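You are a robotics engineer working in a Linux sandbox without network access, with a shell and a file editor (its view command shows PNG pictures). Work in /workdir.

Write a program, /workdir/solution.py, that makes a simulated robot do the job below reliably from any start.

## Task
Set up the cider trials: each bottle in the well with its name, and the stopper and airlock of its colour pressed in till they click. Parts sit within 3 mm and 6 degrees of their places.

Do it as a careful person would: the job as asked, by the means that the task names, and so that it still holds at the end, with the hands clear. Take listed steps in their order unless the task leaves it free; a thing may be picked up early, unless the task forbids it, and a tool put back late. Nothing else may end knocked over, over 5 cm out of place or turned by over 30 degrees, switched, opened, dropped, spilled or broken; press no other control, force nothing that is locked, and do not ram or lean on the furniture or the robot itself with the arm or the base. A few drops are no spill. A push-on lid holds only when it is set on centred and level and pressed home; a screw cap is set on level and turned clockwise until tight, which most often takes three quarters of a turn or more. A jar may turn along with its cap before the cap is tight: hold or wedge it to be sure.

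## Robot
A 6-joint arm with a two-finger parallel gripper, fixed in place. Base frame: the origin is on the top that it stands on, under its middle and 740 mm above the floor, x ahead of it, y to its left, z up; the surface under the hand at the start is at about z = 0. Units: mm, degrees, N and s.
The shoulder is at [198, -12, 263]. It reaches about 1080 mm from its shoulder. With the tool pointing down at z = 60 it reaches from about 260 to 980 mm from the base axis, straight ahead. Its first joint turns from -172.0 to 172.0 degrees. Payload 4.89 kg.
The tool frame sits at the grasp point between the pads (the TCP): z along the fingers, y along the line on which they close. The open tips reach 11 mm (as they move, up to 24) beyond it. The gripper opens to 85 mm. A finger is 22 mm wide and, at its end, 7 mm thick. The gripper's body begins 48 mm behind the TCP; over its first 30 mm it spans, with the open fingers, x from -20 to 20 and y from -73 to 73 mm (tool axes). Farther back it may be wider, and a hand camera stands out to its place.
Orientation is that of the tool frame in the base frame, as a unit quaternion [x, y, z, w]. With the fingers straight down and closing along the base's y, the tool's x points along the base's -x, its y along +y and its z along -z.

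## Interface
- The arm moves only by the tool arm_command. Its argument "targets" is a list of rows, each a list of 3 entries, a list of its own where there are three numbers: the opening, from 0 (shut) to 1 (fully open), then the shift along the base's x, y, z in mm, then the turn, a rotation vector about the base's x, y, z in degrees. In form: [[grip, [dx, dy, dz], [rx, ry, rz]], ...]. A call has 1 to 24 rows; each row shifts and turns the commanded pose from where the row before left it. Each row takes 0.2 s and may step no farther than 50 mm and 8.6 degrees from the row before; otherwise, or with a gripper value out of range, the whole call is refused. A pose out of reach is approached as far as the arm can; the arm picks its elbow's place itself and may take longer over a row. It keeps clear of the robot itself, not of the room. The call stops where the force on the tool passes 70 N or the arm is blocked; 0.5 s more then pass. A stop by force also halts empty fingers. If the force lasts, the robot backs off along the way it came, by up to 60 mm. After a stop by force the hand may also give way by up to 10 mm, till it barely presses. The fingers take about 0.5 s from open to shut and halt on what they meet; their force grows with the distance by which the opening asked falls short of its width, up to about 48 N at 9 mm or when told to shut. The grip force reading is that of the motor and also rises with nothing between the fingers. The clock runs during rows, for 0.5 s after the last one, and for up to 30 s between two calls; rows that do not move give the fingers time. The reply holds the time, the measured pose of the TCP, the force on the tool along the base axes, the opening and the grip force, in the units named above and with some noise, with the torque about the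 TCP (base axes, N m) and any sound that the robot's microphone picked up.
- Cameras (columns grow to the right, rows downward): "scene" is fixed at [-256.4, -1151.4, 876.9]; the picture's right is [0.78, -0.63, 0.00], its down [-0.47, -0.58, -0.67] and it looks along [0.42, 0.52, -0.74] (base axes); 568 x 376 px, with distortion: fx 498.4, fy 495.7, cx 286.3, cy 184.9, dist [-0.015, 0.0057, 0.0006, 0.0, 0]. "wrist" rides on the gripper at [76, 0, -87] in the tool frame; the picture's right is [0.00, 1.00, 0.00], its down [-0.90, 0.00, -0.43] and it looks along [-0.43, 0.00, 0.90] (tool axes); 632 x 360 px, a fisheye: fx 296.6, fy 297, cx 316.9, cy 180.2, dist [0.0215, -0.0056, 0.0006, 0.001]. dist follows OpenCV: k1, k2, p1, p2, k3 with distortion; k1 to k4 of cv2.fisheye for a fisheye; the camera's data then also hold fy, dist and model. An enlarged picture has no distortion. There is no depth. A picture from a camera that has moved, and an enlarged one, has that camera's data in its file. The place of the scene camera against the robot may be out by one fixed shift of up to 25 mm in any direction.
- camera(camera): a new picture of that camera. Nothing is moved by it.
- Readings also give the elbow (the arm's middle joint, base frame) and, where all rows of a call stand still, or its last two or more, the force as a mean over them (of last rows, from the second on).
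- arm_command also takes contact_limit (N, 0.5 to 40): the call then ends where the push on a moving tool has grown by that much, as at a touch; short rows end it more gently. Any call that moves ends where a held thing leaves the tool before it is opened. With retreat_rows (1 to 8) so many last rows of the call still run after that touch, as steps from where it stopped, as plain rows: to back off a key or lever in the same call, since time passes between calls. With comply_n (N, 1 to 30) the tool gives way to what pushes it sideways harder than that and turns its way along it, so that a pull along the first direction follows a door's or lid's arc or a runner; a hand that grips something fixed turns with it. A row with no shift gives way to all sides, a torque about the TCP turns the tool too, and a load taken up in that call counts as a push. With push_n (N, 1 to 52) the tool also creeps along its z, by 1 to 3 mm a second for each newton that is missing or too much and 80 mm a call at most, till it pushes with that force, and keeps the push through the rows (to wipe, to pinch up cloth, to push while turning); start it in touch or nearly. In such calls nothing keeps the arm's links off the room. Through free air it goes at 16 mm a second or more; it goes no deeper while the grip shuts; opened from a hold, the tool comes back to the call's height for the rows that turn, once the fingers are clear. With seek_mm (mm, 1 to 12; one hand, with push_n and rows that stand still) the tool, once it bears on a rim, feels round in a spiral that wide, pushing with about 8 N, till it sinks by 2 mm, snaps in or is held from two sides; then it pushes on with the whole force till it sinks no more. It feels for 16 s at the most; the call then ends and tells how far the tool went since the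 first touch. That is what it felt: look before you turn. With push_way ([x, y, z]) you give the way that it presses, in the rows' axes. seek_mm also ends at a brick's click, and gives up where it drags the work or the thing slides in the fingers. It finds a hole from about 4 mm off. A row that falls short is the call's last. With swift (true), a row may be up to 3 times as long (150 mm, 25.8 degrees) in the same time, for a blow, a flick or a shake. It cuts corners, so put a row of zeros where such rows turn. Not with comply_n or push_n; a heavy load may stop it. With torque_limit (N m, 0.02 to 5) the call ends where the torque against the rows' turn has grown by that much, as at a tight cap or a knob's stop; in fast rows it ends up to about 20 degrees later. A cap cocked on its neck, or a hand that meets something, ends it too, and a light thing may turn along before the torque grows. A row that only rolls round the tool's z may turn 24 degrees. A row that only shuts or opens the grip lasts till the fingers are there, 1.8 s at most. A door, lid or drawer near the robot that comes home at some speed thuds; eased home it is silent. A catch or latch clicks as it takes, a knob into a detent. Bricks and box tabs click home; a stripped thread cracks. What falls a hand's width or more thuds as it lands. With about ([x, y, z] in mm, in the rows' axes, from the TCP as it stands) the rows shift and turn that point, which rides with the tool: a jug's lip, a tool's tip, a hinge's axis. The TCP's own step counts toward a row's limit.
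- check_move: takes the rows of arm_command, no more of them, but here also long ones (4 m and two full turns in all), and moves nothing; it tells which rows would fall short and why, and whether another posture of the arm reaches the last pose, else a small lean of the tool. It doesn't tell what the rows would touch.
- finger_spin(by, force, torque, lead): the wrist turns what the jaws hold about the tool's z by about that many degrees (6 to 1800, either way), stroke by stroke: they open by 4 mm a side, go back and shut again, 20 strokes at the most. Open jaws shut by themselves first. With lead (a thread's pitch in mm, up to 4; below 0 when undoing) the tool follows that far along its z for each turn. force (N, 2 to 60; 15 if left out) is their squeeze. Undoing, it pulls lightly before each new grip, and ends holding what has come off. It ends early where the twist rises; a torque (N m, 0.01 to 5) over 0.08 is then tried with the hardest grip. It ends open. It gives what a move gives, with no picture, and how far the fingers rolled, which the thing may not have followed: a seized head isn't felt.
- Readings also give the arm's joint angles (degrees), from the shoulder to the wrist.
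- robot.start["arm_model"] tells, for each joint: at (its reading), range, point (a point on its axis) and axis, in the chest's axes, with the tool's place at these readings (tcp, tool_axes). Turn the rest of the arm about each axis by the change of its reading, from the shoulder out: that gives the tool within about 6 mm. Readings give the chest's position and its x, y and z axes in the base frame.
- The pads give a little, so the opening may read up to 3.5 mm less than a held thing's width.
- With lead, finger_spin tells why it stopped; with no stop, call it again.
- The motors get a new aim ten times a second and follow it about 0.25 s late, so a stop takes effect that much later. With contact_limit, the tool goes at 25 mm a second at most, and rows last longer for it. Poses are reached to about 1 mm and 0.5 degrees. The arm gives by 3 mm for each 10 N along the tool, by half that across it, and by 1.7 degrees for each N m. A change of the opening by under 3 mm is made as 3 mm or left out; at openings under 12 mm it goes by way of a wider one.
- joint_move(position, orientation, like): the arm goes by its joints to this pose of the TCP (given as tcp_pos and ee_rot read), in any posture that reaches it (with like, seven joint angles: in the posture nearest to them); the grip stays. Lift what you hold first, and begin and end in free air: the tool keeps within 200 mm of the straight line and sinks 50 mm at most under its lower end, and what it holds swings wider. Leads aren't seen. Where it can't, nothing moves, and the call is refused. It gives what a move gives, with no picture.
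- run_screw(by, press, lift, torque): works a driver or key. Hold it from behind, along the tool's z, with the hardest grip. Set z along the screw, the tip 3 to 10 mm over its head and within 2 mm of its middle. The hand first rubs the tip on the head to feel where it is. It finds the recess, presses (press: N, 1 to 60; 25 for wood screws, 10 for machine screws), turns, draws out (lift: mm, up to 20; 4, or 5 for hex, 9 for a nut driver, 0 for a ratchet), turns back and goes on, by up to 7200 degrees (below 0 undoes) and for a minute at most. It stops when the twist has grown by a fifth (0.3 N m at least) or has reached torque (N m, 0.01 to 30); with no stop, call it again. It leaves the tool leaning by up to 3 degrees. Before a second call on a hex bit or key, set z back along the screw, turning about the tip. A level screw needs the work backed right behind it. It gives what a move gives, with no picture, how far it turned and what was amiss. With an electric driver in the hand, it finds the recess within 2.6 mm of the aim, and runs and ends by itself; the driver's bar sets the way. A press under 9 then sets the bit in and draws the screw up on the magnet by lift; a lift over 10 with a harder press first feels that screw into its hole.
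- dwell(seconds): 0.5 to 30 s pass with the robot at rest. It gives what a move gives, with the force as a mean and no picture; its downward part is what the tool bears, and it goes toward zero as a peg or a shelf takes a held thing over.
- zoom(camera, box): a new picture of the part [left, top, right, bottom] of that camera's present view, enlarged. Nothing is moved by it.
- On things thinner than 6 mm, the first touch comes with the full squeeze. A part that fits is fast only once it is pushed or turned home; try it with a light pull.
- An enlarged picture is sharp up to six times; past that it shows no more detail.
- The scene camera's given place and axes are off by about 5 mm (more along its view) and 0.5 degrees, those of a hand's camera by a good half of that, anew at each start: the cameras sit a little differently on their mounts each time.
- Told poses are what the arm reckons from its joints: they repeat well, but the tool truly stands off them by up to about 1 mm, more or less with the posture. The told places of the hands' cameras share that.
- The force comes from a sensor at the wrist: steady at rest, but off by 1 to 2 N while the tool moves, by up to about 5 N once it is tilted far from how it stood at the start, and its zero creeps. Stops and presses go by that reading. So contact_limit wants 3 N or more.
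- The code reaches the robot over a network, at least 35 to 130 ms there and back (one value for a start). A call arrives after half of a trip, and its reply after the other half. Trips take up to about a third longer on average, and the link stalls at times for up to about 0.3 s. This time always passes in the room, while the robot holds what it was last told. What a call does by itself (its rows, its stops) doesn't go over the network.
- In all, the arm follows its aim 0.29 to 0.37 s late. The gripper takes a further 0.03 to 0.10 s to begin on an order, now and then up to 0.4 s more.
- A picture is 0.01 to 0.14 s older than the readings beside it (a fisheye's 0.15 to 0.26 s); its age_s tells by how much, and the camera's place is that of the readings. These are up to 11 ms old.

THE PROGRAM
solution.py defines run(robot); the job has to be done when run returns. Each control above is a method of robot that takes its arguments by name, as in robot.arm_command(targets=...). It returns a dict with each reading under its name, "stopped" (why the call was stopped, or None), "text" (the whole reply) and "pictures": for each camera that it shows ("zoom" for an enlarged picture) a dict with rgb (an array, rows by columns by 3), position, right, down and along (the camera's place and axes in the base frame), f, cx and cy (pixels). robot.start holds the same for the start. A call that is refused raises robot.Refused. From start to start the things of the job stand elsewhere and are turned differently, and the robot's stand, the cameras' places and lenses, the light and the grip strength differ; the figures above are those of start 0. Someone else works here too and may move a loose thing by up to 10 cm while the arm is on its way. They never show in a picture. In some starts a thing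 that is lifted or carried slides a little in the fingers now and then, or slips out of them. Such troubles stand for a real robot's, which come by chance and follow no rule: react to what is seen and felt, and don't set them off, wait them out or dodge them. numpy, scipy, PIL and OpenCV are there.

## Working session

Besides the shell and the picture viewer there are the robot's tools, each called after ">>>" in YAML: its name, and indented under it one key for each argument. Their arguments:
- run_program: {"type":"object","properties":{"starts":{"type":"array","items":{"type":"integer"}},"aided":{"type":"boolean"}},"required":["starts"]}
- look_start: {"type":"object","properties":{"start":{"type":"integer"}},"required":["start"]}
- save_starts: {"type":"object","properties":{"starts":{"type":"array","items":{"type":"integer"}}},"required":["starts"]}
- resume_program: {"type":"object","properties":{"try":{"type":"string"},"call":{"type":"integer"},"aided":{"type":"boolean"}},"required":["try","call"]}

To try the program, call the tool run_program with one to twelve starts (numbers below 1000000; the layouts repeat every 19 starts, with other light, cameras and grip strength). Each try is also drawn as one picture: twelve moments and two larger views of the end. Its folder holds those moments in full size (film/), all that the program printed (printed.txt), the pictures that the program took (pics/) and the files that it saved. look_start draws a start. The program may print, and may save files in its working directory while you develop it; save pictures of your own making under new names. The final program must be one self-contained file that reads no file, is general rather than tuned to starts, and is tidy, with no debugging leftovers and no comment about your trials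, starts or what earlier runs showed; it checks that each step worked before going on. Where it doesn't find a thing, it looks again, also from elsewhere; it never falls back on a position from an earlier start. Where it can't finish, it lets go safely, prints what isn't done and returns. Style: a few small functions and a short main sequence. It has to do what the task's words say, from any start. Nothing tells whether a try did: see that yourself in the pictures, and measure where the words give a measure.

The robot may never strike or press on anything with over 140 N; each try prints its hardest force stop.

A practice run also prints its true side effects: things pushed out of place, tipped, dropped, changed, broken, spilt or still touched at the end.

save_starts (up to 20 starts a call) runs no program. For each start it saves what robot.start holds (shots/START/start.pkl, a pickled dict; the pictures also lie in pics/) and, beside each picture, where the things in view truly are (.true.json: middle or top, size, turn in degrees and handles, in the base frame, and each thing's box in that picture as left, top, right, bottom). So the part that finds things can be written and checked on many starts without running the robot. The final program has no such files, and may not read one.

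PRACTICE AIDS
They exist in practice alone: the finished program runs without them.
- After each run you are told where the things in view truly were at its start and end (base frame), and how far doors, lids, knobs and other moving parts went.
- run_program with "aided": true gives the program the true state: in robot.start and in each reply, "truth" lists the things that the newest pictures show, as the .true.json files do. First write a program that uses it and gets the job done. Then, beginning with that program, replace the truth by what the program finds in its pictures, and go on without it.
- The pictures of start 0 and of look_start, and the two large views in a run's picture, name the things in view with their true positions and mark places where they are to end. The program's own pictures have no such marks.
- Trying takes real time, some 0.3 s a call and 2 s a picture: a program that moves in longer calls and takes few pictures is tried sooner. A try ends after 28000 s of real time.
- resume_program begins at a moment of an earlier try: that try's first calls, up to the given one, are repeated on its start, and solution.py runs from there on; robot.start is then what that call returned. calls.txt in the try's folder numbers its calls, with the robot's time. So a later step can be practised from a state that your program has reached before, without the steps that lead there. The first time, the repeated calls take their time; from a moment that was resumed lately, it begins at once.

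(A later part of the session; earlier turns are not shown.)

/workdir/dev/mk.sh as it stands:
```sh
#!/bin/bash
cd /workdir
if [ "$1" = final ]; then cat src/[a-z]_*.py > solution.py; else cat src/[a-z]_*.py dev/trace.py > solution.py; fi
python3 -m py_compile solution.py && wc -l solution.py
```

```bash
cd /workdir; cat src/b_vision.py src/c_fit.py
```

```text
# ---------------------------------------------------------------- pictures

def ramp(value, low, high):
    return np.clip((value - low) / (high - low), 0, 1)


def blur(image, sigma):
    return cv2.GaussianBlur(image, (0, 0), sigma)


def wood_tone(rgb):
    """Logarithm of the table's colour, from a picture that the table fills for the most part."""
    logs = np.log(rgb.reshape(-1, 3) + 6.0)
    green, blue = logs[:, 1] - logs[:, 0], logs[:, 2] - logs[:, 0]
    return np.median(logs[(blue < -0.5) & (green > 0.55 * blue) & (logs[:, 0] > 4.2)], 0)


def colour_maps(rgb, wood):
    """Maps of what each pixel looks like, judged against the wood so that the light doesn't matter."""
    logs = np.log(blur(rgb.astype(np.float32), 0.7) + 6)
    green, blue = logs[..., 1] - logs[..., 0], logs[..., 2] - logs[..., 0]
    wood_green, wood_blue = (wood[1:] - wood[0]).astype(np.float32)
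    hue = green - blue * wood_green / wood_blue
    light = logs[..., 1] - np.float32(wood[1])
    greenish = ramp(green, -0.13, -0.01)
    maps = {"red": ramp(-hue, 0.17, 0.32) * ramp(light - 1.8 * hue, -1.2, -0.8),
            "yellow": ramp(hue + 0.06 * np.minimum(light + 0.4, 0), 0.03, 0.11) * ramp(-blue, 0.45, 0.8) * (1 - greenish),
            "green": ramp(hue, 0.1, 0.22) * greenish * ramp(logs[..., 1], 2.5, 3.0),
            "white": ramp(blue / wood_blue, 0.62, 0.45) * ramp(light, -0.3, 0.0),
            "dark": ramp(light, -0.35, -0.9), "shine": light, "shade": -light}
    core = ramp(abs(hue) / (cv2.dilate(abs(hue), np.ones((5, 5))) + 0.01), 0.25, 0.55)
    maps.update({colour: maps[colour] * core for colour in COLOURS})
    woody = ramp(abs(hue), 0.14, 0.08) * ramp(blue / wood_blue, 0.5, 0.65)
    maps["coloured"] = np.maximum.reduce([maps[colour] for colour in COLOURS])
    maps["knobbly"] = ramp(blur(np.maximum(light - blur(light, 2.5), 0) * cv2.erode(woody, None), 3), 0.01, 0.06)
    return maps


class View:
    """An undistorted picture and the place that it was taken from."""

    def __init__(self, picture, wood=None, mount=np.eye(4)):
        self.rgb, self.focal = picture["rgb"], picture["f"]
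        self.middle = np.array([picture["cx"], picture["cy"]])
        self.told = frame(np.asarray(picture["position"]), picture["along"], picture["right"])
        self.mount, self.smooth = mount, blur(self.rgb.astype(np.float32), 0.8)
        self.maps = colour_maps(self.rgb, wood_tone(self.rgb) if wood is None else wood)
        self.clear = self.blanked(np.ones(self.rgb.shape[:2], np.uint8), picture.get("fingers", ()))
        self.clear[[0, -1]] = self.clear[:, [0, -1]] = 0

    @property
    def eye(self):
        return (self.told @ self.mount)[:3, 3]

    def project(self, points):
        pose = self.told @ self.mount
        local = (points - pose[:3, 3]) @ pose[:3, :3]
        return self.middle + self.focal * local[..., :2] / np.maximum(local[..., 2:], 1)

    def scale(self, points):
        """Pixels to the millimetre at these points."""
        return self.focal / np.maximum((points - self.eye) @ self.told[:3, 2], 20)

    def cells(self, points):
        column, row = np.moveaxis(self.project(points) + 0.5, -1, 0)
        return np.clip(row, 0, self.rgb.shape[0] - 1).astype(int), np.clip(column, 0, self.rgb.shape[1] - 1).astype(int)

    def shows(self, points):
        return self.clear[self.cells(points)] > 0

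    def blanked(self, image, bodies):
        image = image.copy()
        for points in bodies:
            if np.all((points - self.eye) @ self.told[:3, 2] > 30):
                cv2.fillConvexPoly(image, cv2.convexHull(np.int32(self.project(points).round())), 0)
        return image

    def without(self, name, bodies):
        """The same view with these convex bodies blanked out in one map."""
        view = copy.copy(self)
        view.maps = {**self.maps, name: self.blanked(self.maps[name], bodies)}
        return view

    def sample(self, name, points):
        """The map's values at these points, and whether the picture shows them."""
        cells = self.cells(points)
        return self.maps[name][cells] * self.clear[cells], self.clear[cells]


def mean_over(views, name, points):
    values, seen = np.sum([view.sample(name, points) for view in views], 0)
    return values / np.maximum(seen, 1)


# ---------------------------------------------------------------- searching pictures for a shape

SEARCH_ORDER = (BOTTLE, AIRLOCK, STOPPER)


def best_guesses(score, guesses, spread, count):
    """Climbs from the best distinct guesses (rows of place and direction); gives them best first."""
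    marks = np.concatenate([score(batch) for batch in np.array_split(guesses, len(guesses) // 4000 + 1)])
    starts = []
    while len(starts) < count and marks.max() > -np.inf:
        starts.append(guesses[np.argmax(marks)])
        alike = (np.linalg.norm(guesses[:, :3] - starts[-1][:3], axis=1) < 3 * spread[0])
        marks[alike & (guesses[:, 3:] @ starts[-1][3:] > 0.6)] = -np.inf
    best, random = np.array(starts), np.random.default_rng(0)
    for step in 0.78 ** np.arange(10):
        trials = best[:, None] + step * np.array(spread) * random.normal(size=(len(best), 60, 6))
        trials[:, 0], trials[..., 3:] = best, unit(trials[..., 3:])
        marks = score(trials.reshape(-1, 6)).reshape(len(best), -1)
        best = trials[np.arange(len(best)), marks.argmax(1)]
    order = np.argsort(-marks.max(1))
    return best[order], marks.max(1)[order]


def plate_corners(x, margin=0.0):
    return grid((-1, 1), (-1, 1), [0]) * (*np.add(PLATE_HALF, margin), 0) + (x, PLATE_OFFSET, PLATE_TOP)


def plate_points(x):
    return grid(x + np.array([-32, -16, 0, 16, 32]), PLATE_OFFSET + np.array([-9, 9]), [RACK_TOP])


def leaflet_points(across, up):
    return grid(across, up) @ np.array([[1, 0, 0], [0, LEAFLET_LEAN / LEAFLET_HEIGHT, 1]])


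# Looks of the fixtures in their own frames: (map, weight, points).
LOOKS = {
    "rack": [("coloured", 1.0, np.vstack([plate_points(x) for x in WELLS])),
             ("coloured", -0.7, grid((-133, -45, 45, 133), (-53, -25, 25), [RACK_TOP])),
             ("dark", 0.5, np.vstack([circle(16, (x, 0, RACK_TOP), 5) for x in WELLS])),
             ("white", -1.0, grid((-110, -40, 40, 110), (-100, 75), [0]))],
    "leaflet": [("white", 0.6, leaflet_points(np.linspace(-203, 203, 12), (6, 60, 130, 200, 255))),
                ("white", 0.4, leaflet_points(np.linspace(-204, 204, 14), [5])),
                ("white", -0.6, grid(np.linspace(-200, 200, 12), (-6, -25), [0])),
                ("white", -0.4, leaflet_points((-230, -216, 216, 230), (5, 25, 50)))],
    "board": [("knobbly", 0.7, np.array([boss[:3] for boss in BOSSES])),
              ("knobbly", -0.3, grid((-115, -60, 0, 60, 115), (-75, 75), [0])),
              ("shine", 0.8, np.vstack([circle((r + hole) / 2, (x, y, z), 5) for x, y, z, r, hole in BOSSES])),
              ("dark", 0.5, np.array([boss[:3] for boss in BOSSES[::2]])),
              ("dark", -0.6, grid((-80, -27, 27, 80), (-45, 0, 45), [BOARD_TOP]))],
}


def find_fixture(name, views, around, span, step):
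    """The pose of the rack, the leaflet or the board near a point, and how well it matches."""
    def score(guesses, looks=LOOKS[name]):
        poses = frame(guesses[:, :3], UP, guesses[:, 3:])
        return sum(weight * mean_over(views, look, apply(poses, points)).mean(1) for look, weight, points in looks)

    reach = np.arange(-span, span + 1, step)
    spots = grid(around[0] + reach, around[1] + reach, [0], np.arange(0, 360, 10))
    guesses = np.hstack([spots[:, :3], heading(spots[:, 3])])
    look, _, points = LOOKS[name][0]
    rough = score(guesses, [(look, 1, points[::len(points) // 6])])
    best, marks = best_guesses(score, guesses[np.argsort(-rough)[:6000]], (step / 2, step / 2, 0, 0.07, 0.07, 0), 16)
    return frame(best[0, :3], UP, best[0, 3:]), marks[0]


def well_colours(views, rack):
    """Which well has which name, told by the colour of its plate."""
    match = {(colour, x): mean_over(views, colour, apply(rack, plate_points(x))).mean()
             for colour in COLOURS for x in WELLS}
    order = max(itertools.permutations(WELLS), key=lambda xs: sum(match[pair] for pair in zip(COLOURS, xs)))
    return dict(zip(COLOURS, order))


@lru_cache
def stencils(kind):
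    """For each 10 degrees of viewing angle: points and weights, + on the part's colour and - beside it."""
    size, count, random = 100, 70, np.random.default_rng(0)
    points, weights = np.zeros((19, 2 * count, 3)), np.zeros((19, 2 * count))
    discs = [(h, np.interp(h, *np.transpose(rings)), 1 + coloured) for coloured, *rings in kind.pieces
             for h in np.arange(rings[0][0], rings[-1][0], 0.5)]
    discs += [(kind.half_length, kind.hole[1], 1)] if kind.hole else []
    for index, view_angle in enumerate(np.radians(np.arange(0, 181, 10))):
        cos, sin = np.cos(view_angle), np.sin(view_angle)
        paint, depth = np.zeros((2, 2 * size, 2 * size), np.float32)
        for h, r, value in sorted(discs, key=lambda disc: disc[0] * cos):
            for image, grow, fill in ((paint, 0, value), (depth, 7, h * cos)):
                axes = (round(r * abs(cos) + grow), round(r + grow))
                cv2.ellipse(image, (round(size + h * sin), size), axes, 0, 0, 360, float(fill), -1)
        inside = cv2.erode((paint == 2).astype(np.uint8), None) > 0
        gap = cv2.distanceTransform((paint != 2).astype(np.uint8), cv2.DIST_L2, 3)
        if inside.sum() > 150:
            rows, columns = np.hstack([np.array(np.nonzero(area))[:, random.choice(area.sum(), count, False)]
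                                       for area in (inside, (gap > 1) & (gap < 6.5))])
            points[index] = np.column_stack([columns - size, rows - size, depth[rows, columns]])
            weights[index] = np.repeat([1, -1], count) / count
    return points, weights


def lowest_point(kind, centres, axes):
    heights, radii = kind.rings.T
    upright = axes[:, 2:]
    return centres[:, 2] + (heights * upright - radii * np.sqrt(np.maximum(1 - upright ** 2, 0))).min(1)


def likeness(kind, colour, views, guesses):
    """How well a part at each guess would explain the colour in the pictures, 1 at the most."""
    points, weights = stencils(kind)
    centres, axes = guesses[:, :3], guesses[:, 3:]
    total, count = 0, 0.25
    for view in views:
        toward = unit(view.eye - centres)
        index = np.round(angle(toward, axes) / 10).astype(int)
        values, seen = view.sample(colour, apply(frame(centres, toward, axes + 1e-4), points[index]))
        counts = (seen.mean(1) > 0.85) & (weights[index, 0] > 0)
        total, count = total + counts * np.sum(values * weights[index], 1), count + counts
    return total / count


def resting_guesses(kind, spots):
    """Each spot with the part upright, upside down, leaning and lying in all directions."""
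    tilts = (0, 90) if kind is BOTTLE else (0, 50, 90, 130, 180)
    axes = np.array([np.sin(np.radians(tilt)) * heading(yaw) + np.cos(np.radians(tilt)) * UP
                     for tilt in tilts for yaw in (np.arange(0.0, 360, 30) if tilt % 180 else np.zeros(1))])
    guesses = np.hstack([np.repeat(spots, len(axes), 0), np.tile(axes, (len(spots), 1))])
    floor = lowest_point(kind, guesses[:, :3], guesses[:, 3:])
    return guesses[(floor > -8) & (floor < RACK_TOP + 8)]


def likely_spots(kind, colour, views, around, span):
    """Points near a place that every picture shows in the part's colour, or as a bottle's glass."""
    reach = np.arange(-span, span + 1, 7)
    spots = grid(around[0] + reach, around[1] + reach, (15, 25, 36, 48))
    if kind is not BOTTLE:
        return spots[mean_over(views, colour, spots) > 0.5]
    upright = grid(around[0] + reach, around[1] + reach, [kind.half_length])
    labels = spots[(spots[:, 2] == 25) & (mean_over(views, colour, spots) > 0.5)][::3]
    lying = (labels[:, None] + circle(25, 3 * UP, 6)).reshape(-1, 3)
    return np.vstack([upright[mean_over(views, "dark", upright + 45 * UP) > 0.6], lying])


def same_colour(kind, colour, world):
    """Known bodies that could be mistaken for the part: its name plate and the larger parts of its colour."""
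    bodies = [apply(world.fixtures["rack"], plate_corners(world.wells[colour], 1.5))]
    for other in SEARCH_ORDER[:SEARCH_ORDER.index(kind)]:
        if (other, colour) in world.parts:
            pose = world.parts[other, colour].pose
            bodies += [apply(pose, piece_points(piece)) for piece in other.pieces if piece[0]]
    return bodies


def guess_part(kind, colour, views, world, around, span):
    """Likely places of a part near a point, best first, each with its mark."""
    def score(guesses):
        centres, axes = guesses[:, :3], guesses[:, 3:]
        floor = lowest_point(kind, centres, axes)
        intrusion = np.maximum(kind.rings[:, 1].max() - 4 - world.distance(centres), 0)
        mark = likeness(kind, colour, views, guesses) - 0.03 * intrusion - np.maximum(0.002 * floor, -0.02 * floor)
        if kind is BOTTLE:
            glass = mean_over(views, "dark", centres[:, None] + np.array([[28], [45], [60]]) * axes[:, None])
            mark += 0.5 * (glass.mean(1) - 1) - 0.6 * abs(axes[:, 2]) * np.hypot(axes[:, 0], axes[:, 1])
        return mark

    spots = likely_spots(kind, colour, views, around, span)
    guesses = resting_guesses(kind, spots[world.distance(spots) > 8])
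    if not len(guesses):
        return []
    best, marks = best_guesses(score, guesses, (5, 5, 3, 0.2, 0.2, 0.2), 10)
    return [(Part(kind, colour, frame(guess[:3], guess[3:])), mark) for guess, mark in zip(best, marks)]


def guess_seated(home, views):
    """Likely places of a part that stands in its seat, be it home, proud or crooked, each with its mark."""
    score, half = partial(likeness, *home.key, views), home.kind.half_length
    axes = unit(grid((0, -0.4, 0.4), (0, -0.4, 0.4), [1]))
    guesses = np.vstack([np.hstack([home.centre + (rise - half) * UP + half * axes, axes])
                         for rise in (0, home.kind.entry / 2, home.kind.entry)])
    best, _ = best_guesses(score, guesses, (2, 2, 2, 0.1, 0.1, 0.1), 2)
    best = np.vstack([guesses[0], best])
    return [(home.at(frame(guess[:3], guess[3:])), mark) for guess, mark in zip(best, score(best))]


# ---------------------------------------------------------------- fitting an outline to a picture's edges

def motion(step):
    """The pose that shifts by the first three numbers and turns by the last three."""
    return shifted(turned(step[..., 3:]), step[..., :3])


def rim(view, points):
    """The boundary of a convex body as the view sees it: points on it and their outward directions."""
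    pixels = view.project(points)
    order = cv2.convexHull(pixels.astype(np.float32), returnPoints=False)[:, 0]
    order = np.append(order, order[0])
    sides = np.diff(pixels[order], axis=0)
    run = np.r_[0, np.cumsum(np.linalg.norm(sides, axis=1))]
    along = np.arange(0.5, run[-1], max(1.5 * view.scale(points[0]), 2))
    spots = np.column_stack([np.interp(along, run, column) for column in points[order].T])
    return spots, unit(sides[np.searchsorted(run, along) - 1] @ ((0, -1), (1, 0)))


def label_edge(bottle, view, height, outward):
    """The stretch of the label's upper or lower edge that faces the view."""
    middle = bottle.centre + height * bottle.axis
    points, normals = rim(view, apply(bottle.pose, circle(BOTTLE.rings[:, 1].max(), height * UP, 64)))
    front = angle(points - middle, view.eye - points) < 82
    away = view.project(points + outward * bottle.axis) - view.project(points)
    return bottle.colour, points[front], (normals * np.sign(np.sum(normals * away, 1, keepdims=True)))[front]


def part_outline(part, pose, view):
    """The part's silhouette and its opening as stretches of (look inside, points, outward directions)."""
    part = part.at(pose)
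    rims = [rim(view, apply(part.pose, piece_points(piece))) for piece in part.kind.pieces]
    stretches = []
    for piece, (points, normals) in zip(part.kind.pieces, rims):
        beside = view.project(points) + 0.6 * view.scale(part.centre) * normals
        free = np.all([np.sum((beside[:, None] - view.project(others)) * outward, -1).max(1) > 0
                       for others, outward in rims], 0)
        stretches.append((part.colour if piece[0] else "shade", points[free], normals[free]))
    if part.kind is BOTTLE:
        stretches[:1] = label_edge(part, view, LABEL[0], -1), label_edge(part, view, LABEL[1], 1)
    if part.kind.hole and angle(part.axis, view.eye - part.centre) < 48:
        height, radius = part.kind.hole
        stretches.append(("shade", *rim(view, apply(part.pose, circle(radius, height * UP, 48)))))
    return stretches


def pinched_outline(part, tool, squash, pose, view):
    """The outline of a part that the jaws have made narrower by this ratio."""
    axes, bulge = frame(pose[:3, 3], tool[:3, 2], tool[:3, 0]), squash ** -0.2
    return part_outline(part, axes @ np.diag([bulge, squash, bulge, 1]) @ np.linalg.inv(axes) @ pose, view)


def fixture_outline(name, wells, pose, view):
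    """The flat markings and faces by which a fixture is measured."""
    if name == "rack":
        faces = [(colour, plate_corners(x)) for colour, x in wells.items()]
        faces += [("shine", circle(RIM_RADIUS, (x, 0, PLATE_TOP), 64)) for x in WELLS]
    elif name == "board":
        faces = [("shine", grid((-1, 1), (-1, 1), [1]) * (*BOARD_HALF, BOARD_TOP))]
        for x, y, top, radius, hole in BOSSES:
            faces += [("shine", circle(radius, (x, y, top), 32)), ("shade", circle(hole, (x, y, top), 32))]
    else:
        faces = [("white", leaflet_points((-LEAFLET_HALF_WIDTH, LEAFLET_HALF_WIDTH), (1, 120)))]
    faces = [(look, apply(pose, points)) for look, points in faces]
    return [(look, *rim(view, points)) for look, points in faces if view.scale(points).max() < view.focal / 60]


def crossings(view, look, points, normals, reach):
    """Edges with this look on their inner side: which point each is near, its offset in mm, its strength."""
    scale = view.scale(points)
    stride = max(scale.mean() / 3, 1)
    count = int(reach * scale.mean() / stride) + 4
    steps = np.arange(-count, count + 1) * stride
    spots = (view.project(points)[:, None] + steps[:, None] * normals[:, None]).astype(np.float32)
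    rgb, inside = (cv2.remap(image, spots, None, cv2.INTER_LINEAR, borderMode=cv2.BORDER_REPLICATE)
                   for image in (view.smooth, view.maps[look]))
    slope = np.linalg.norm(rgb[:, 2:] - rgb[:, :-2], axis=-1)
    before, here, after = slope[:, 1:-3], slope[:, 2:-2], slope[:, 3:-1]
    strength = (ramp(here / (np.linalg.norm(rgb[:, 3:-3], axis=-1) + 40), 0.02, 0.16) * (here > before) * (here >= after)
                * ramp(inside[:, :-6] + inside[:, 1:-5] - inside[:, 5:-1] - inside[:, 6:], 0.2, 0.9))
    offset = steps[3:-3] + stride * (before - after) / np.minimum(2 * (before + after) - 4 * here, -1e-6)
    index, step = np.nonzero(strength)
    return index, offset[index, step] / scale[index], strength[index, step]


def sensitivity(view, points, normals, pivot):
    """How far each point moves along its normal for a motion of the thing and for one of the camera."""
    camera = view.told @ view.mount
    local = apply(np.linalg.inv(camera), points)
    push = np.column_stack([normals, -np.sum(normals * local[:, :2], 1) / local[:, 2]])
    pull, lever = push @ camera[:3, :3].T @ pivot[:3, :3], apply(np.linalg.inv(pivot), points)
    return np.hstack([pull, np.radians(np.cross(lever, pull)), -push, -np.radians(np.cross(local, push))])


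def gather_edges(views, outline, pose, pivot, world, reach):
    slopes, edges, count = [np.zeros((0, 12))], [np.zeros((3, 0))], 0
    for view in views:
        for look, points, normals in outline(pose, view):
            seen = view.shows(points) & ~world.hides(points, view.eye)
            if seen.any():
                index, offset, strength = crossings(view, look, points[seen], normals[seen], reach)
                slopes.append(sensitivity(view, points[seen], normals[seen], pivot))
                edges.append([index + count, offset, strength])
                count += seen.sum()
    index, offset, strength = np.hstack(edges)
    return np.vstack(slopes), index.astype(int), offset, strength


def fit_outline(views, outline, pose, world, spread, reach, pivot=None, mount_spread=(1e-3,) * 6):
    """Moves the pose, and the camera on its mount, till the outline lies on edges.

    The spreads say how far each may plausibly move (mm and degrees, in the pivot's axes).
    Gives the new pose and the share of the visible outline that lies on an edge.
    """
    pivot = pose if pivot is None else pivot
    first, mount, state = np.linalg.inv(pivot) @ pose, views[0].mount, np.zeros(12)
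    stiffness = 1 / np.r_[spread, mount_spread] ** 2
    for width in np.geomspace(reach / 2, 0.5, 7):
        slopes, index, offset, strength = gather_edges(views, outline, pose, pivot @ motion(state[:6]), world, 3 * width)
        step = np.zeros(12)
        for _ in range(4):
            pull = strength * np.exp(-0.5 * ((offset - (slopes @ step)[index]) / width) ** 2)
            total, moment = (np.bincount(index, values, len(slopes)) for values in (pull, pull * offset))
            trust = 1 / (total + 0.2) / (1 + width ** 2)
            step = np.linalg.solve(slopes.T * total * trust @ slopes + np.diag(stiffness),
                                   slopes.T @ (moment * trust) - stiffness * state)
        state += step
        pose = pivot @ motion(state[:6]) @ first
        for view in views:
            view.mount = mount @ motion(state[6:])
    return pose, np.sum(total > 0.15) / (len(slopes) + 10)


def fit_part(part, views, world, spread=(10, 10, 10, 20, 20, 20), reach=6, pivot=None):
    others = world.changed(drop=[part])
    pose, support = fit_outline(views, partial(part_outline, part), part.pose, others, spread, reach, pivot)
    return part.at(pose), support


def fit_fixture(name, pose, views, world, reach=10, spread=(20, 20, 0.7, 0.2, 0.2, 5), **options):
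    others = replace(world, fixtures={key: value for key, value in world.fixtures.items() if key != name})
    return fit_outline(views, partial(fixture_outline, name, world.wells), pose, others, spread, reach, **options)


def at_rest(part):
    """The part set exactly upright, and on the table, where it is so within what a fit can tell."""
    pose = frame(part.centre, UP, part.pose[:3, 0]) if angle(part.axis, UP) < 9 else part.pose
    floor = lowest_point(part.kind, pose[None, :3, 3], pose[None, :3, 2])[0]
    return part.at(shifted(pose, -floor * UP) if floor < 3 else pose)


def colouring(part, views):
    return likeness(part.kind, part.colour, views, np.r_[part.centre, part.axis][None])[0]


def right_way_round(bottle, views, world):
    """A lying bottle's label fits both ways round: gives the one of the two whose glass lies on edges."""
    def glass(pose, view):
        return [stretch for stretch in part_outline(bottle, pose, view) if stretch[0] == "shade"]

    twin, _ = fit_part(bottle.at(frame(bottle.centre + sum(LABEL) * bottle.axis, -bottle.axis)), views, world)
    return max(bottle, twin, key=lambda part: fit_outline(views, glass, part.pose, world, (1,) * 6, 3)[1])


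def find_part(kind, colour, views, world, around, span):
    """The place near a point that best explains both colour and edges: (part, mark), 1 at the most."""
    def fitted(guess):
        part, support = fit_part(guess, views, world)
        hovering = np.clip(world.distance(part.surface()).min() - 3, 0, 10)
        return at_rest(part), (support + colouring(part, blanked)) / 2 - 0.012 * hovering

    world = world.changed(drop=[Part(kind, colour, None)])
    blanked = [view.without(colour, same_colour(kind, colour, world)) for view in views]
    guesses = guess_part(kind, colour, blanked, world, around, span)
    least = max([0.2] + [mark - 0.2 for _, mark in guesses])
    if np.abs(world.home(kind, colour).centre - around)[:2].max() < span:
        guesses += guess_seated(world.home(kind, colour), blanked)
    fits = [fitted(guess) for guess, mark in guesses if mark > least]
    part, mark = max(fits, key=lambda pair: pair[1], default=(None, 0))
    if fits and kind is BOTTLE and angle(part.axis, UP) > 60:
        return fitted(right_way_round(part, views, world))
    return part, mark
```

```bash
cd /workdir; export PYTHONPATH=dev:$PYTHONPATH OPENBLAS_NUM_THREADS=1; dev/mk.sh final; head -20 dev/t_plan.py; time python3 dev/t_mc.py none 1 1 > /tmp/mc_none.txt; grep -c "^ok" /tmp/mc_none.txt; grep -E "FAIL|aside|shove" /tmp/mc_none.txt; grep -o "home[0-9]*" /tmp/mc_none.txt | sed s/home// | sort -n | awk '{a[NR]=$1} END{print a[int(NR/2)], a[int(NR*.9)], a[NR]}'
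```

```text
1592 solution.py
from lib import *
F=pickle.load(open('dev/found.pkl','rb')); KN={k.name:k for k in KINDS}
def load(s):
    fx,ps,wells,mt=F[s]
    return World(fx,{(KN[k],c):at_rest(Part(KN[k],c,p)) for (k,c),p in ps.items()},wells)
def desc(W,part,plan):
    if plan[1] is None: return 'NONE!!!'
    c,g,t=plan; G=np.linalg.inv(part.pose)@g.tool
    pl=access(W,t,G[None],g.width)[0]
    phi=angle(G[:3,2],-UP)*np.sign(-G[2,0]+1e-9)
    return f'c{c:.0f} w{g.width:.0f}+{g.opening-g.width:.0f} phi{phi:.0f} tilt{angle(g.tool[:3,2],-UP):.0f} pick{g.cost:.0f} pl{pl.cost:.0f}+{pl.opening-pl.width:.0f}'
def one(s):
    W=load(s); out=f'--- {s} '
    for p in list(W.parts.values()):
        if min(W.home(BOTTLE,c).distance(p.surface()).min() for c in COLOURS)<3:
            plan=best_transfer(W,p,spare_places(W,p)); out+=f'CLEAR {p} {desc(W,p,plan)}\n'
            if plan[1]: W=W.changed(add=[plan[2]])
    for k in KINDS:
        for c in sorted(COLOURS,key=lambda c:-np.linalg.norm(W.home(k,c).centre[:2])):
            p=W.parts[k,c]; t=time.time(); plan=best_transfer(W,p,[W.home(k,c)]); t=time.time()-t
160
FAIL 2 0 7 yellow airlock t0 [94.  0. 49.] [] 9s
ok   10 0 7 yellow airlock t94 [158. -19.  25.] ['aside43', 'home39'] 6s
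ok   13 0 3 green stopper t158 [198.   8.  17.] ['aside43', 'up39', 'home31'] 16s
FAIL 18 0 7 yellow airlock t53 [-2. -5. 36.] [] 10s
31 41 61
real	4m34.468s
user	8m24.537s
sys	0m7.730s
```

```bash
cd /workdir; dev/mk.sh
```

```text
1675 solution.py
```

>>> run_program:
  starts: [50,59,71,73,75,76,77,79,81,82,83,85]

```text
start 50: the program ran to its end; ended at 593 s after 327 calls; force stops 0; side effects: none; picture: runs/037_start50/film.png
truly, at the start (base frame, mm): sweet cider bottle middle [299.0, -458.0, 68.0], turned 158.0 degrees; dry cider bottle middle [-36.0, -442.0, 68.0], turned 148.0 degrees; perry bottle middle [18.0, -554.0, 68.0], turned 174.0 degrees; red stopper middle [101.0, -969.0, 13.0], turned -39.0 degrees; red airlock middle [310.0, -577.0, 16.0], turned 166.0 degrees; yellow stopper middle [146.0, -894.0, 19.0], turned -26.0 degrees; yellow airlock middle [71.0, -766.0, 16.0], turned -124.0 degrees; green stopper middle [48.0, -867.0, 13.0], turned -130.0 degrees; green airlock middle [47.0, -661.0, 16.0], turned 80.0 degrees; airlock board middle [142.0, -821.0, 13.0], turned -89.0 degrees
truly, at the end (base frame, mm): sweet cider bottle middle [155.0, -461.0, 76.0], turned 59.0 degrees; dry cider bottle middle [156.0, -550.0, 76.0], turned -139.0 degrees; perry bottle middle [155.0, -639.0, 76.0], turned 138.0 degrees; red stopper middle [155.0, -461.0, 142.0], turned -56.0 degrees; red airlock middle [155.0, -461.0, 179.0], turned -140.0 degrees; yellow stopper middle [156.0, -550.0, 142.0], turned 71.0 degrees; yellow airlock middle [156.0, -550.0, 179.0], turned -162.0 degrees; green stopper middle [155.0, -639.0, 142.0], turned 24.0 degrees; green airlock middle [155.0, -639.0, 179.0], turned 72.0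 degrees
red stopper: the fingers didn't get hold of it
calls 327 clock 592.5 cpu 126

start 59: the program ran to its end; ended at 501 s after 273 calls; force stops 0; side effects: none; picture: runs/037_start59/film.png
truly, at the start (base frame, mm): sweet cider bottle middle [342.0, -202.0, 68.0], turned -107.0 degrees; dry cider bottle middle [347.0, -393.0, 68.0], turned 9.0 degrees; perry bottle middle [107.0, -399.0, 68.0], turned -124.0 degrees; red stopper middle [368.0, -471.0, 13.0], turned -19.0 degrees; red airlock middle [81.0, -557.0, 16.0], turned -126.0 degrees; yellow stopper middle [111.0, -473.0, 13.0], turned -33.0 degrees; yellow airlock middle [205.0, -494.0, 50.0], turned 160.0 degrees; green stopper middle [46.0, -703.0, 13.0], turned -42.0 degrees; green airlock middle [295.0, -682.0, 16.0], turned -147.0 degrees; airlock board middle [185.0, -665.0, 13.0], turned -90.0 degrees; leaflet middle [472.0, -752.0, 133.0], turned -91.0 degrees
truly, at the end (base frame, mm): sweet cider bottle middle [204.0, -309.0, 76.0], turned -74.0 degrees; dry cider bottle middle [205.0, -399.0, 76.0], turned 124.0 degrees; perry bottle middle [206.0, -489.0, 76.0], turned -30.0 degrees; red stopper middle [204.0, -309.0, 142.0], turned 175.0 degrees; red airlock middle [204.0, -309.0, 179.0], turned -24.0 degrees; yellow stopper middle [205.0, -399.0, 142.0], turned -105.0 degrees; yellow airlock middle [205.0, -399.0, 179.0], turned 16.0 degrees; green stopper middle [206.0, -489.0, 142.0], turned 29.0 degrees; green airlock middle [206.0, -489.0, 179.0], turned -96.0 degrees
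calls 273 clock 500.7 cpu 96

start 71: the program ran to its end; ended at 454 s after 253 calls; force stops 0; side effects: none; picture: runs/037_start71/film.png
truly, at the start (base frame, mm): sweet cider bottle middle [300.0, -179.0, 68.0], turned 140.0 degrees; dry cider bottle middle [438.0, -85.0, 68.0], turned -99.0 degrees; perry bottle middle [365.0, -38.0, 68.0], turned -40.0 degrees; red stopper middle [610.0, -675.0, 13.0], turned 113.0 degrees; red airlock middle [720.0, -438.0, 16.0], turned -80.0 degrees; yellow stopper middle [672.0, -403.0, 13.0], turned -39.0 degrees; yellow airlock middle [768.0, -478.0, 16.0], turned 38.0 degrees; green stopper middle [708.0, -631.0, 13.0], turned -99.0 degrees; green airlock middle [577.0, -219.0, 16.0], turned -129.0 degrees
truly, at the end (base frame, mm): sweet cider bottle middle [398.0, -250.0, 76.0], turned 158.0 degrees; dry cider bottle middle [462.0, -315.0, 76.0], turned 11.0 degrees; perry bottle middle [527.0, -379.0, 76.0], turned -107.0 degrees; red stopper middle [398.0, -250.0, 142.0], turned 34.0 degrees; red airlock middle [398.0, -250.0, 179.0], turned -135.0 degrees; yellow stopper middle [462.0, -315.0, 142.0], turned -35.0 degrees; yellow airlock middle [462.0, -315.0, 179.0], turned -108.0 degrees; green stopper middle [527.0, -379.0, 142.0], turned 116.0 degrees; green airlock middle [527.0, -379.0, 179.0], turned -106.0 degrees
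calls 253 clock 453.5 cpu 88

start 73: the program ran to its end; ended at 616 s after 339 calls; force stops 0; side effects: none; picture: runs/037_start73/film.png
truly, at the start (base frame, mm): sweet cider bottle middle [384.0, 35.0, 68.0], turned -123.0 degrees; dry cider bottle middle [193.0, -234.0, 68.0], turned 5.0 degrees; perry bottle middle [343.0, -380.0, 68.0], turned 2.0 degrees; red stopper middle [544.0, -164.0, 13.0], turned 137.0 degrees; red airlock middle [738.0, -445.0, 16.0], turned -130.0 degrees; yellow stopper middle [534.0, -104.0, 13.0], turned 21.0 degrees; yellow airlock middle [683.0, -370.0, 16.0], turned 34.0 degrees; green stopper middle [601.0, -349.0, 12.0], turned 2.0 degrees; green airlock middle [618.0, -538.0, 16.0], turned -42.0 degrees
truly, at the end (base frame, mm): sweet cider bottle middle [399.0, -181.0, 76.0], turned 86.0 degrees; dry cider bottle middle [462.0, -244.0, 76.0], turned 147.0 degrees; perry bottle middle [526.0, -307.0, 76.0], turned -133.0 degrees; red stopper middle [399.0, -181.0, 142.0], turned 168.0 degrees; red airlock middle [399.0, -181.0, 179.0], turned -96.0 degrees; yellow stopper middle [462.0, -244.0, 142.0], turned -160.0 degrees; yellow airlock middle [462.0, -244.0, 179.0], turned -10.0 degrees; green stopper middle [526.0, -307.0, 142.0], turned -139.0 degrees; green airlock middle [526.0, -307.0, 179.0], turned -104.0 degrees
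green stopper: it didn't come up with the hand
red stopper: the fingers didn't get hold of it
calls 339 clock 615.5 cpu 132

start 75: the program ran to its end; ended at 507 s after 270 calls; force stops 0; side effects: none; picture: runs/037_start75/film.png
truly, at the start (base frame, mm): sweet cider bottle middle [221.0, -251.0, 68.0], turned 49.0 degrees; dry cider bottle middle [442.0, -59.0, 68.0], turned -179.0 degrees; perry bottle middle [390.0, 30.0, 68.0], turned 135.0 degrees; red stopper middle [342.0, -318.0, 13.0], turned 85.0 degrees; red airlock middle [637.0, -387.0, 16.0], turned -73.0 degrees; yellow stopper middle [755.0, -388.0, 13.0], turned -26.0 degrees; yellow airlock middle [422.0, -210.0, 37.0], turned -122.0 degrees; green stopper middle [585.0, -217.0, 13.0], turned 156.0 degrees; green airlock middle [594.0, -391.0, 16.0], turned -6.0 degrees
truly, at the end (base frame, mm): sweet cider bottle middle [364.0, -144.0, 76.0], turned 138.0 degrees; dry cider bottle middle [427.0, -208.0, 76.0], turned -55.0 degrees; perry bottle middle [490.0, -272.0, 76.0], turned 135.0 degrees; red stopper middle [364.0, -144.0, 142.0], turned -114.0 degrees; red airlock middle [364.0, -144.0, 179.0], turned -138.0 degrees; yellow stopper middle [427.0, -208.0, 142.0], turned -36.0 degrees; yellow airlock middle [427.0, -208.0, 179.0], turned 104.0 degrees; green stopper middle [490.0, -272.0, 142.0], turned 169.0 degrees; green airlock middle [490.0, -272.0, 179.0], turned -107.0 degrees
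calls 270 clock 506.2 cpu 100

start 76: the program ran to its end; ended at 668 s after 348 calls; force stops 0; side effects: none; picture: runs/037_start76/film.png
truly, at the start (base frame, mm): sweet cider bottle middle [158.0, -330.0, 68.0], turned -150.0 degrees; dry cider bottle middle [-74.0, -581.0, 68.0], turned 91.0 degrees; perry bottle middle [27.0, -545.0, 68.0], turned -41.0 degrees; red stopper middle [179.0, -725.0, 12.0], turned -139.0 degrees; red airlock middle [226.0, -591.0, 16.0], turned -116.0 degrees; yellow stopper middle [273.0, -792.0, 13.0], turned 53.0 degrees; yellow airlock middle [256.0, -936.0, 16.0], turned 52.0 degrees; green stopper middle [255.0, -684.0, 13.0], turned -54.0 degrees; green airlock middle [-2.0, -792.0, 16.0], turned -89.0 degrees
truly, at the end (base frame, mm): sweet cider bottle middle [156.0, -460.0, 76.0], turned -97.0 degrees; dry cider bottle middle [155.0, -549.0, 76.0], turned -129.0 degrees; perry bottle middle [155.0, -640.0, 76.0], turned -80.0 degrees; red stopper middle [156.0, -460.0, 142.0], turned -133.0 degrees; red airlock middle [156.0, -460.0, 179.0], turned -152.0 degrees; yellow stopper middle [155.0, -549.0, 142.0], turned 64.0 degrees; yellow airlock middle [155.0, -549.0, 179.0], turned 60.0 degrees; green stopper middle [155.0, -640.0, 142.0], turned -5.0 degrees; green airlock middle [155.0, -640.0, 179.0], turned -153.0 degrees
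yellow bottle: it didn't come up with the hand
yellow airlock: it didn't come up with the hand
calls 348 clock 667.9 cpu 136

start 77: the program ran to its end; ended at 443 s after 252 calls; force stops 0; side effects: none; picture: runs/037_start77/film.png
truly, at the start (base frame, mm): sweet cider bottle middle [379.0, -359.0, 68.0], turned 102.0 degrees; dry cider bottle middle [426.0, -263.0, 68.0], turned 77.0 degrees; perry bottle middle [138.0, -613.0, 68.0], turned 138.0 degrees; red stopper middle [222.0, -668.0, 13.0], turned -153.0 degrees; red airlock middle [363.0, -436.0, 16.0], turned 116.0 degrees; yellow stopper middle [192.0, -921.0, 13.0], turned 152.0 degrees; yellow airlock middle [135.0, -511.0, 16.0], turned 34.0 degrees; green stopper middle [376.0, -686.0, 13.0], turned 79.0 degrees; green airlock middle [124.0, -786.0, 16.0], turned -135.0 degrees; airlock board middle [235.0, -765.0, 13.0], turned -90.0 degrees
truly, at the end (base frame, mm): sweet cider bottle middle [256.0, -410.0, 76.0], turned 111.0 degrees; dry cider bottle middle [255.0, -499.0, 76.0], turned 99.0 degrees; perry bottle middle [255.0, -589.0, 76.0], turned 100.0 degrees; red stopper middle [256.0, -410.0, 142.0], turned 104.0 degrees; red airlock middle [256.0, -410.0, 179.0], turned 81.0 degrees; yellow stopper middle [255.0, -499.0, 142.0], turned -79.0 degrees; yellow airlock middle [255.0, -499.0, 179.0], turned -148.0 degrees; green stopper middle [255.0, -589.0, 142.0], turned -55.0 degrees; green airlock middle [255.0, -589.0, 179.0], turned -135.0 degrees
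calls 252 clock 443.0 cpu 90

start 79: the program ran to its end; ended at 490 s after 272 calls; force stops 0; side effects: none; picture: runs/037_start79/film.png
truly, at the start (base frame, mm): sweet cider bottle middle [549.0, -216.0, 68.0], turned -22.0 degrees; dry cider bottle middle [403.0, -34.0, 68.0], turned -163.0 degrees; perry bottle middle [390.0, -427.0, 68.0], turned 18.0 degrees; red stopper middle [735.0, -324.0, 13.0], turned -29.0 degrees; red airlock middle [662.0, -613.0, 16.0], turned -144.0 degrees; yellow stopper middle [629.0, -247.0, 13.0], turned -77.0 degrees; yellow airlock middle [566.0, -570.0, 16.0], turned 108.0 degrees; green stopper middle [574.0, -473.0, 12.0], turned -28.0 degrees; green airlock middle [790.0, -576.0, 16.0], turned -104.0 degrees
truly, at the end (base frame, mm): sweet cider bottle middle [435.0, -215.0, 76.0], turned 54.0 degrees; dry cider bottle middle [499.0, -280.0, 76.0], turned 91.0 degrees; perry bottle middle [561.0, -342.0, 76.0], turned -115.0 degrees; red stopper middle [435.0, -215.0, 142.0], turned -47.0 degrees; red airlock middle [435.0, -215.0, 179.0], turned -116.0 degrees; yellow stopper middle [499.0, -280.0, 142.0], turned -151.0 degrees; yellow airlock middle [499.0, -280.0, 179.0], turned -105.0 degrees; green stopper middle [561.0, -342.0, 142.0], turned 103.0 degrees; green airlock middle [561.0, -342.0, 179.0], turned -107.0 degrees
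calls 272 clock 489.8 cpu 96

start 81: the program ran to its end; ended at 750 s after 376 calls; force stops 0; side effects: none; picture: runs/037_start81/film.png
truly, at the start (base frame, mm): sweet cider bottle middle [144.0, -478.0, 68.0], turned -57.0 degrees; dry cider bottle middle [188.0, -366.0, 68.0], turned 24.0 degrees; perry bottle middle [470.0, -361.0, 68.0], turned -92.0 degrees; red stopper middle [180.0, -554.0, 13.0], turned -107.0 degrees; red airlock middle [169.0, -824.0, 16.0], turned -110.0 degrees; yellow stopper middle [412.0, -694.0, 13.0], turned -8.0 degrees; yellow airlock middle [245.0, -766.0, 16.0], turned -180.0 degrees; green stopper middle [298.0, -616.0, 13.0], turned 121.0 degrees; green airlock middle [373.0, -841.0, 16.0], turned -170.0 degrees
truly, at the end (base frame, mm): sweet cider bottle middle [304.0, -360.0, 76.0], turned 176.0 degrees; dry cider bottle middle [305.0, -449.0, 76.0], turned 29.0 degrees; perry bottle middle [306.0, -540.0, 76.0], turned 166.0 degrees; red stopper middle [304.0, -360.0, 142.0], turned 156.0 degrees; red airlock middle [304.0, -360.0, 179.0], turned 119.0 degrees; yellow stopper middle [305.0, -449.0, 142.0], turned -24.0 degrees; yellow airlock middle [305.0, -449.0, 179.0], turned 124.0 degrees; green stopper middle [306.0, -540.0, 142.0], turned -82.0 degrees; green airlock middle [306.0, -540.0, 179.0], turned -112.0 degrees
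green stopper: it didn't come up with the hand
red airlock: it doesn't go in
calls 376 clock 748.9 cpu 130

start 82: the program ran to its end; ended at 583 s after 320 calls; force stops 0; side effects: none; picture: runs/037_start82/film.png
truly, at the start (base frame, mm): sweet cider bottle middle [152.0, -386.0, 68.0], turned 174.0 degrees; dry cider bottle middle [-36.0, -534.0, 68.0], turned -167.0 degrees; perry bottle middle [450.0, -418.0, 68.0], turned -134.0 degrees; red stopper middle [256.0, -823.0, 13.0], turned -1.0 degrees; red airlock middle [58.0, -912.0, 16.0], turned -39.0 degrees; yellow stopper middle [339.0, -710.0, 13.0], turned -122.0 degrees; yellow airlock middle [105.0, -758.0, 16.0], turned -85.0 degrees; green stopper middle [264.0, -913.0, 13.0], turned 154.0 degrees; green airlock middle [311.0, -815.0, 16.0], turned -121.0 degrees; demerara jar middle [535.0, -160.0, 63.0], turned -96.0 degrees
truly, at the end (base frame, mm): sweet cider bottle middle [204.0, -510.0, 76.0], turned 164.0 degrees; dry cider bottle middle [205.0, -599.0, 76.0], turned -106.0 degrees; perry bottle middle [205.0, -689.0, 76.0], turned 152.0 degrees; red stopper middle [204.0, -510.0, 142.0], turned 38.0 degrees; red airlock middle [204.0, -510.0, 179.0], turned -18.0 degrees; yellow stopper middle [205.0, -599.0, 142.0], turned 47.0 degrees; yellow airlock middle [205.0, -599.0, 179.0], turned -149.0 degrees; green stopper middle [205.0, -689.0, 142.0], turned -72.0 degrees; green airlock middle [205.0, -689.0, 179.0], turned -157.0 degrees
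red airlock: it is no longer where it was
red airlock: the arm was stopped on its way
calls 320 clock 582.4 cpu 109

start 83: the program ran to its end; ended at 448 s after 237 calls; force stops 0; side effects: none; picture: runs/037_start83/film.png
truly, at the start (base frame, mm): sweet cider bottle middle [277.0, -516.0, 68.0], turned 85.0 degrees; dry cider bottle middle [9.0, -574.0, 68.0], turned -154.0 degrees; perry bottle middle [315.0, -379.0, 68.0], turned 109.0 degrees; red stopper middle [267.0, -584.0, 13.0], turned 21.0 degrees; red airlock middle [228.0, -714.0, 16.0], turned -163.0 degrees; yellow stopper middle [59.0, -676.0, 13.0], turned 17.0 degrees; yellow airlock middle [46.0, -764.0, 16.0], turned -117.0 degrees; green stopper middle [239.0, -918.0, 13.0], turned -145.0 degrees; green airlock middle [-3.0, -710.0, 16.0], turned 53.0 degrees; airlock board middle [135.0, -815.0, 13.0], turned -90.0 degrees
truly, at the end (base frame, mm): sweet cider bottle middle [155.0, -459.0, 76.0], turned -60.0 degrees; dry cider bottle middle [156.0, -550.0, 76.0], turned -105.0 degrees; perry bottle middle [154.0, -640.0, 76.0], turned 1.0 degrees; red stopper middle [155.0, -459.0, 142.0], turned -53.0 degrees; red airlock middle [155.0, -459.0, 179.0], turned -165.0 degrees; yellow stopper middle [156.0, -550.0, 142.0], turned -81.0 degrees; yellow airlock middle [156.0, -550.0, 179.0], turned -154.0 degrees; green stopper middle [154.0, -640.0, 142.0], turned 60.0 degrees; green airlock middle [154.0, -640.0, 179.0], turned -144.0 degrees
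calls 237 clock 447.6 cpu 88

start 85: the program ran to its end; ended at 611 s after 323 calls; force stops 0; side effects: none; picture: runs/037_start85/film.png
truly, at the start (base frame, mm): sweet cider bottle middle [181.0, -317.0, 68.0], turned -174.0 degrees; dry cider bottle middle [91.0, -386.0, 68.0], turned 9.0 degrees; perry bottle middle [324.0, -431.0, 68.0], turned -138.0 degrees; red stopper middle [-75.0, -598.0, 13.0], turned -20.0 degrees; red airlock middle [179.0, -1011.0, 16.0], turned -63.0 degrees; yellow stopper middle [245.0, -676.0, 13.0], turned -39.0 degrees; yellow airlock middle [189.0, -892.0, 16.0], turned -84.0 degrees; green stopper middle [24.0, -593.0, 13.0], turned -88.0 degrees; green airlock middle [125.0, -814.0, 21.0], turned 81.0 degrees; demerara jar middle [485.0, -160.0, 63.0], turned -96.0 degrees
truly, at the end (base frame, mm): sweet cider bottle middle [155.0, -509.0, 76.0], turned -29.0 degrees; dry cider bottle middle [155.0, -599.0, 76.0], turned 51.0 degrees; perry bottle middle [155.0, -689.0, 76.0], turned 43.0 degrees; red stopper middle [155.0, -509.0, 142.0], turned 100.0 degrees; red airlock middle [155.0, -509.0, 179.0], turned 75.0 degrees; yellow stopper middle [155.0, -599.0, 142.0], turned 1.0 degrees; yellow airlock middle [155.0, -599.0, 179.0], turned -164.0 degrees; green stopper middle [155.0, -689.0, 142.0], turned 41.0 degrees; green airlock middle [155.0, -689.0, 179.0], turned -163.0 degrees
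yellow stopper: the fingers didn't get hold of it
calls 323 clock 610.2 cpu 123
```

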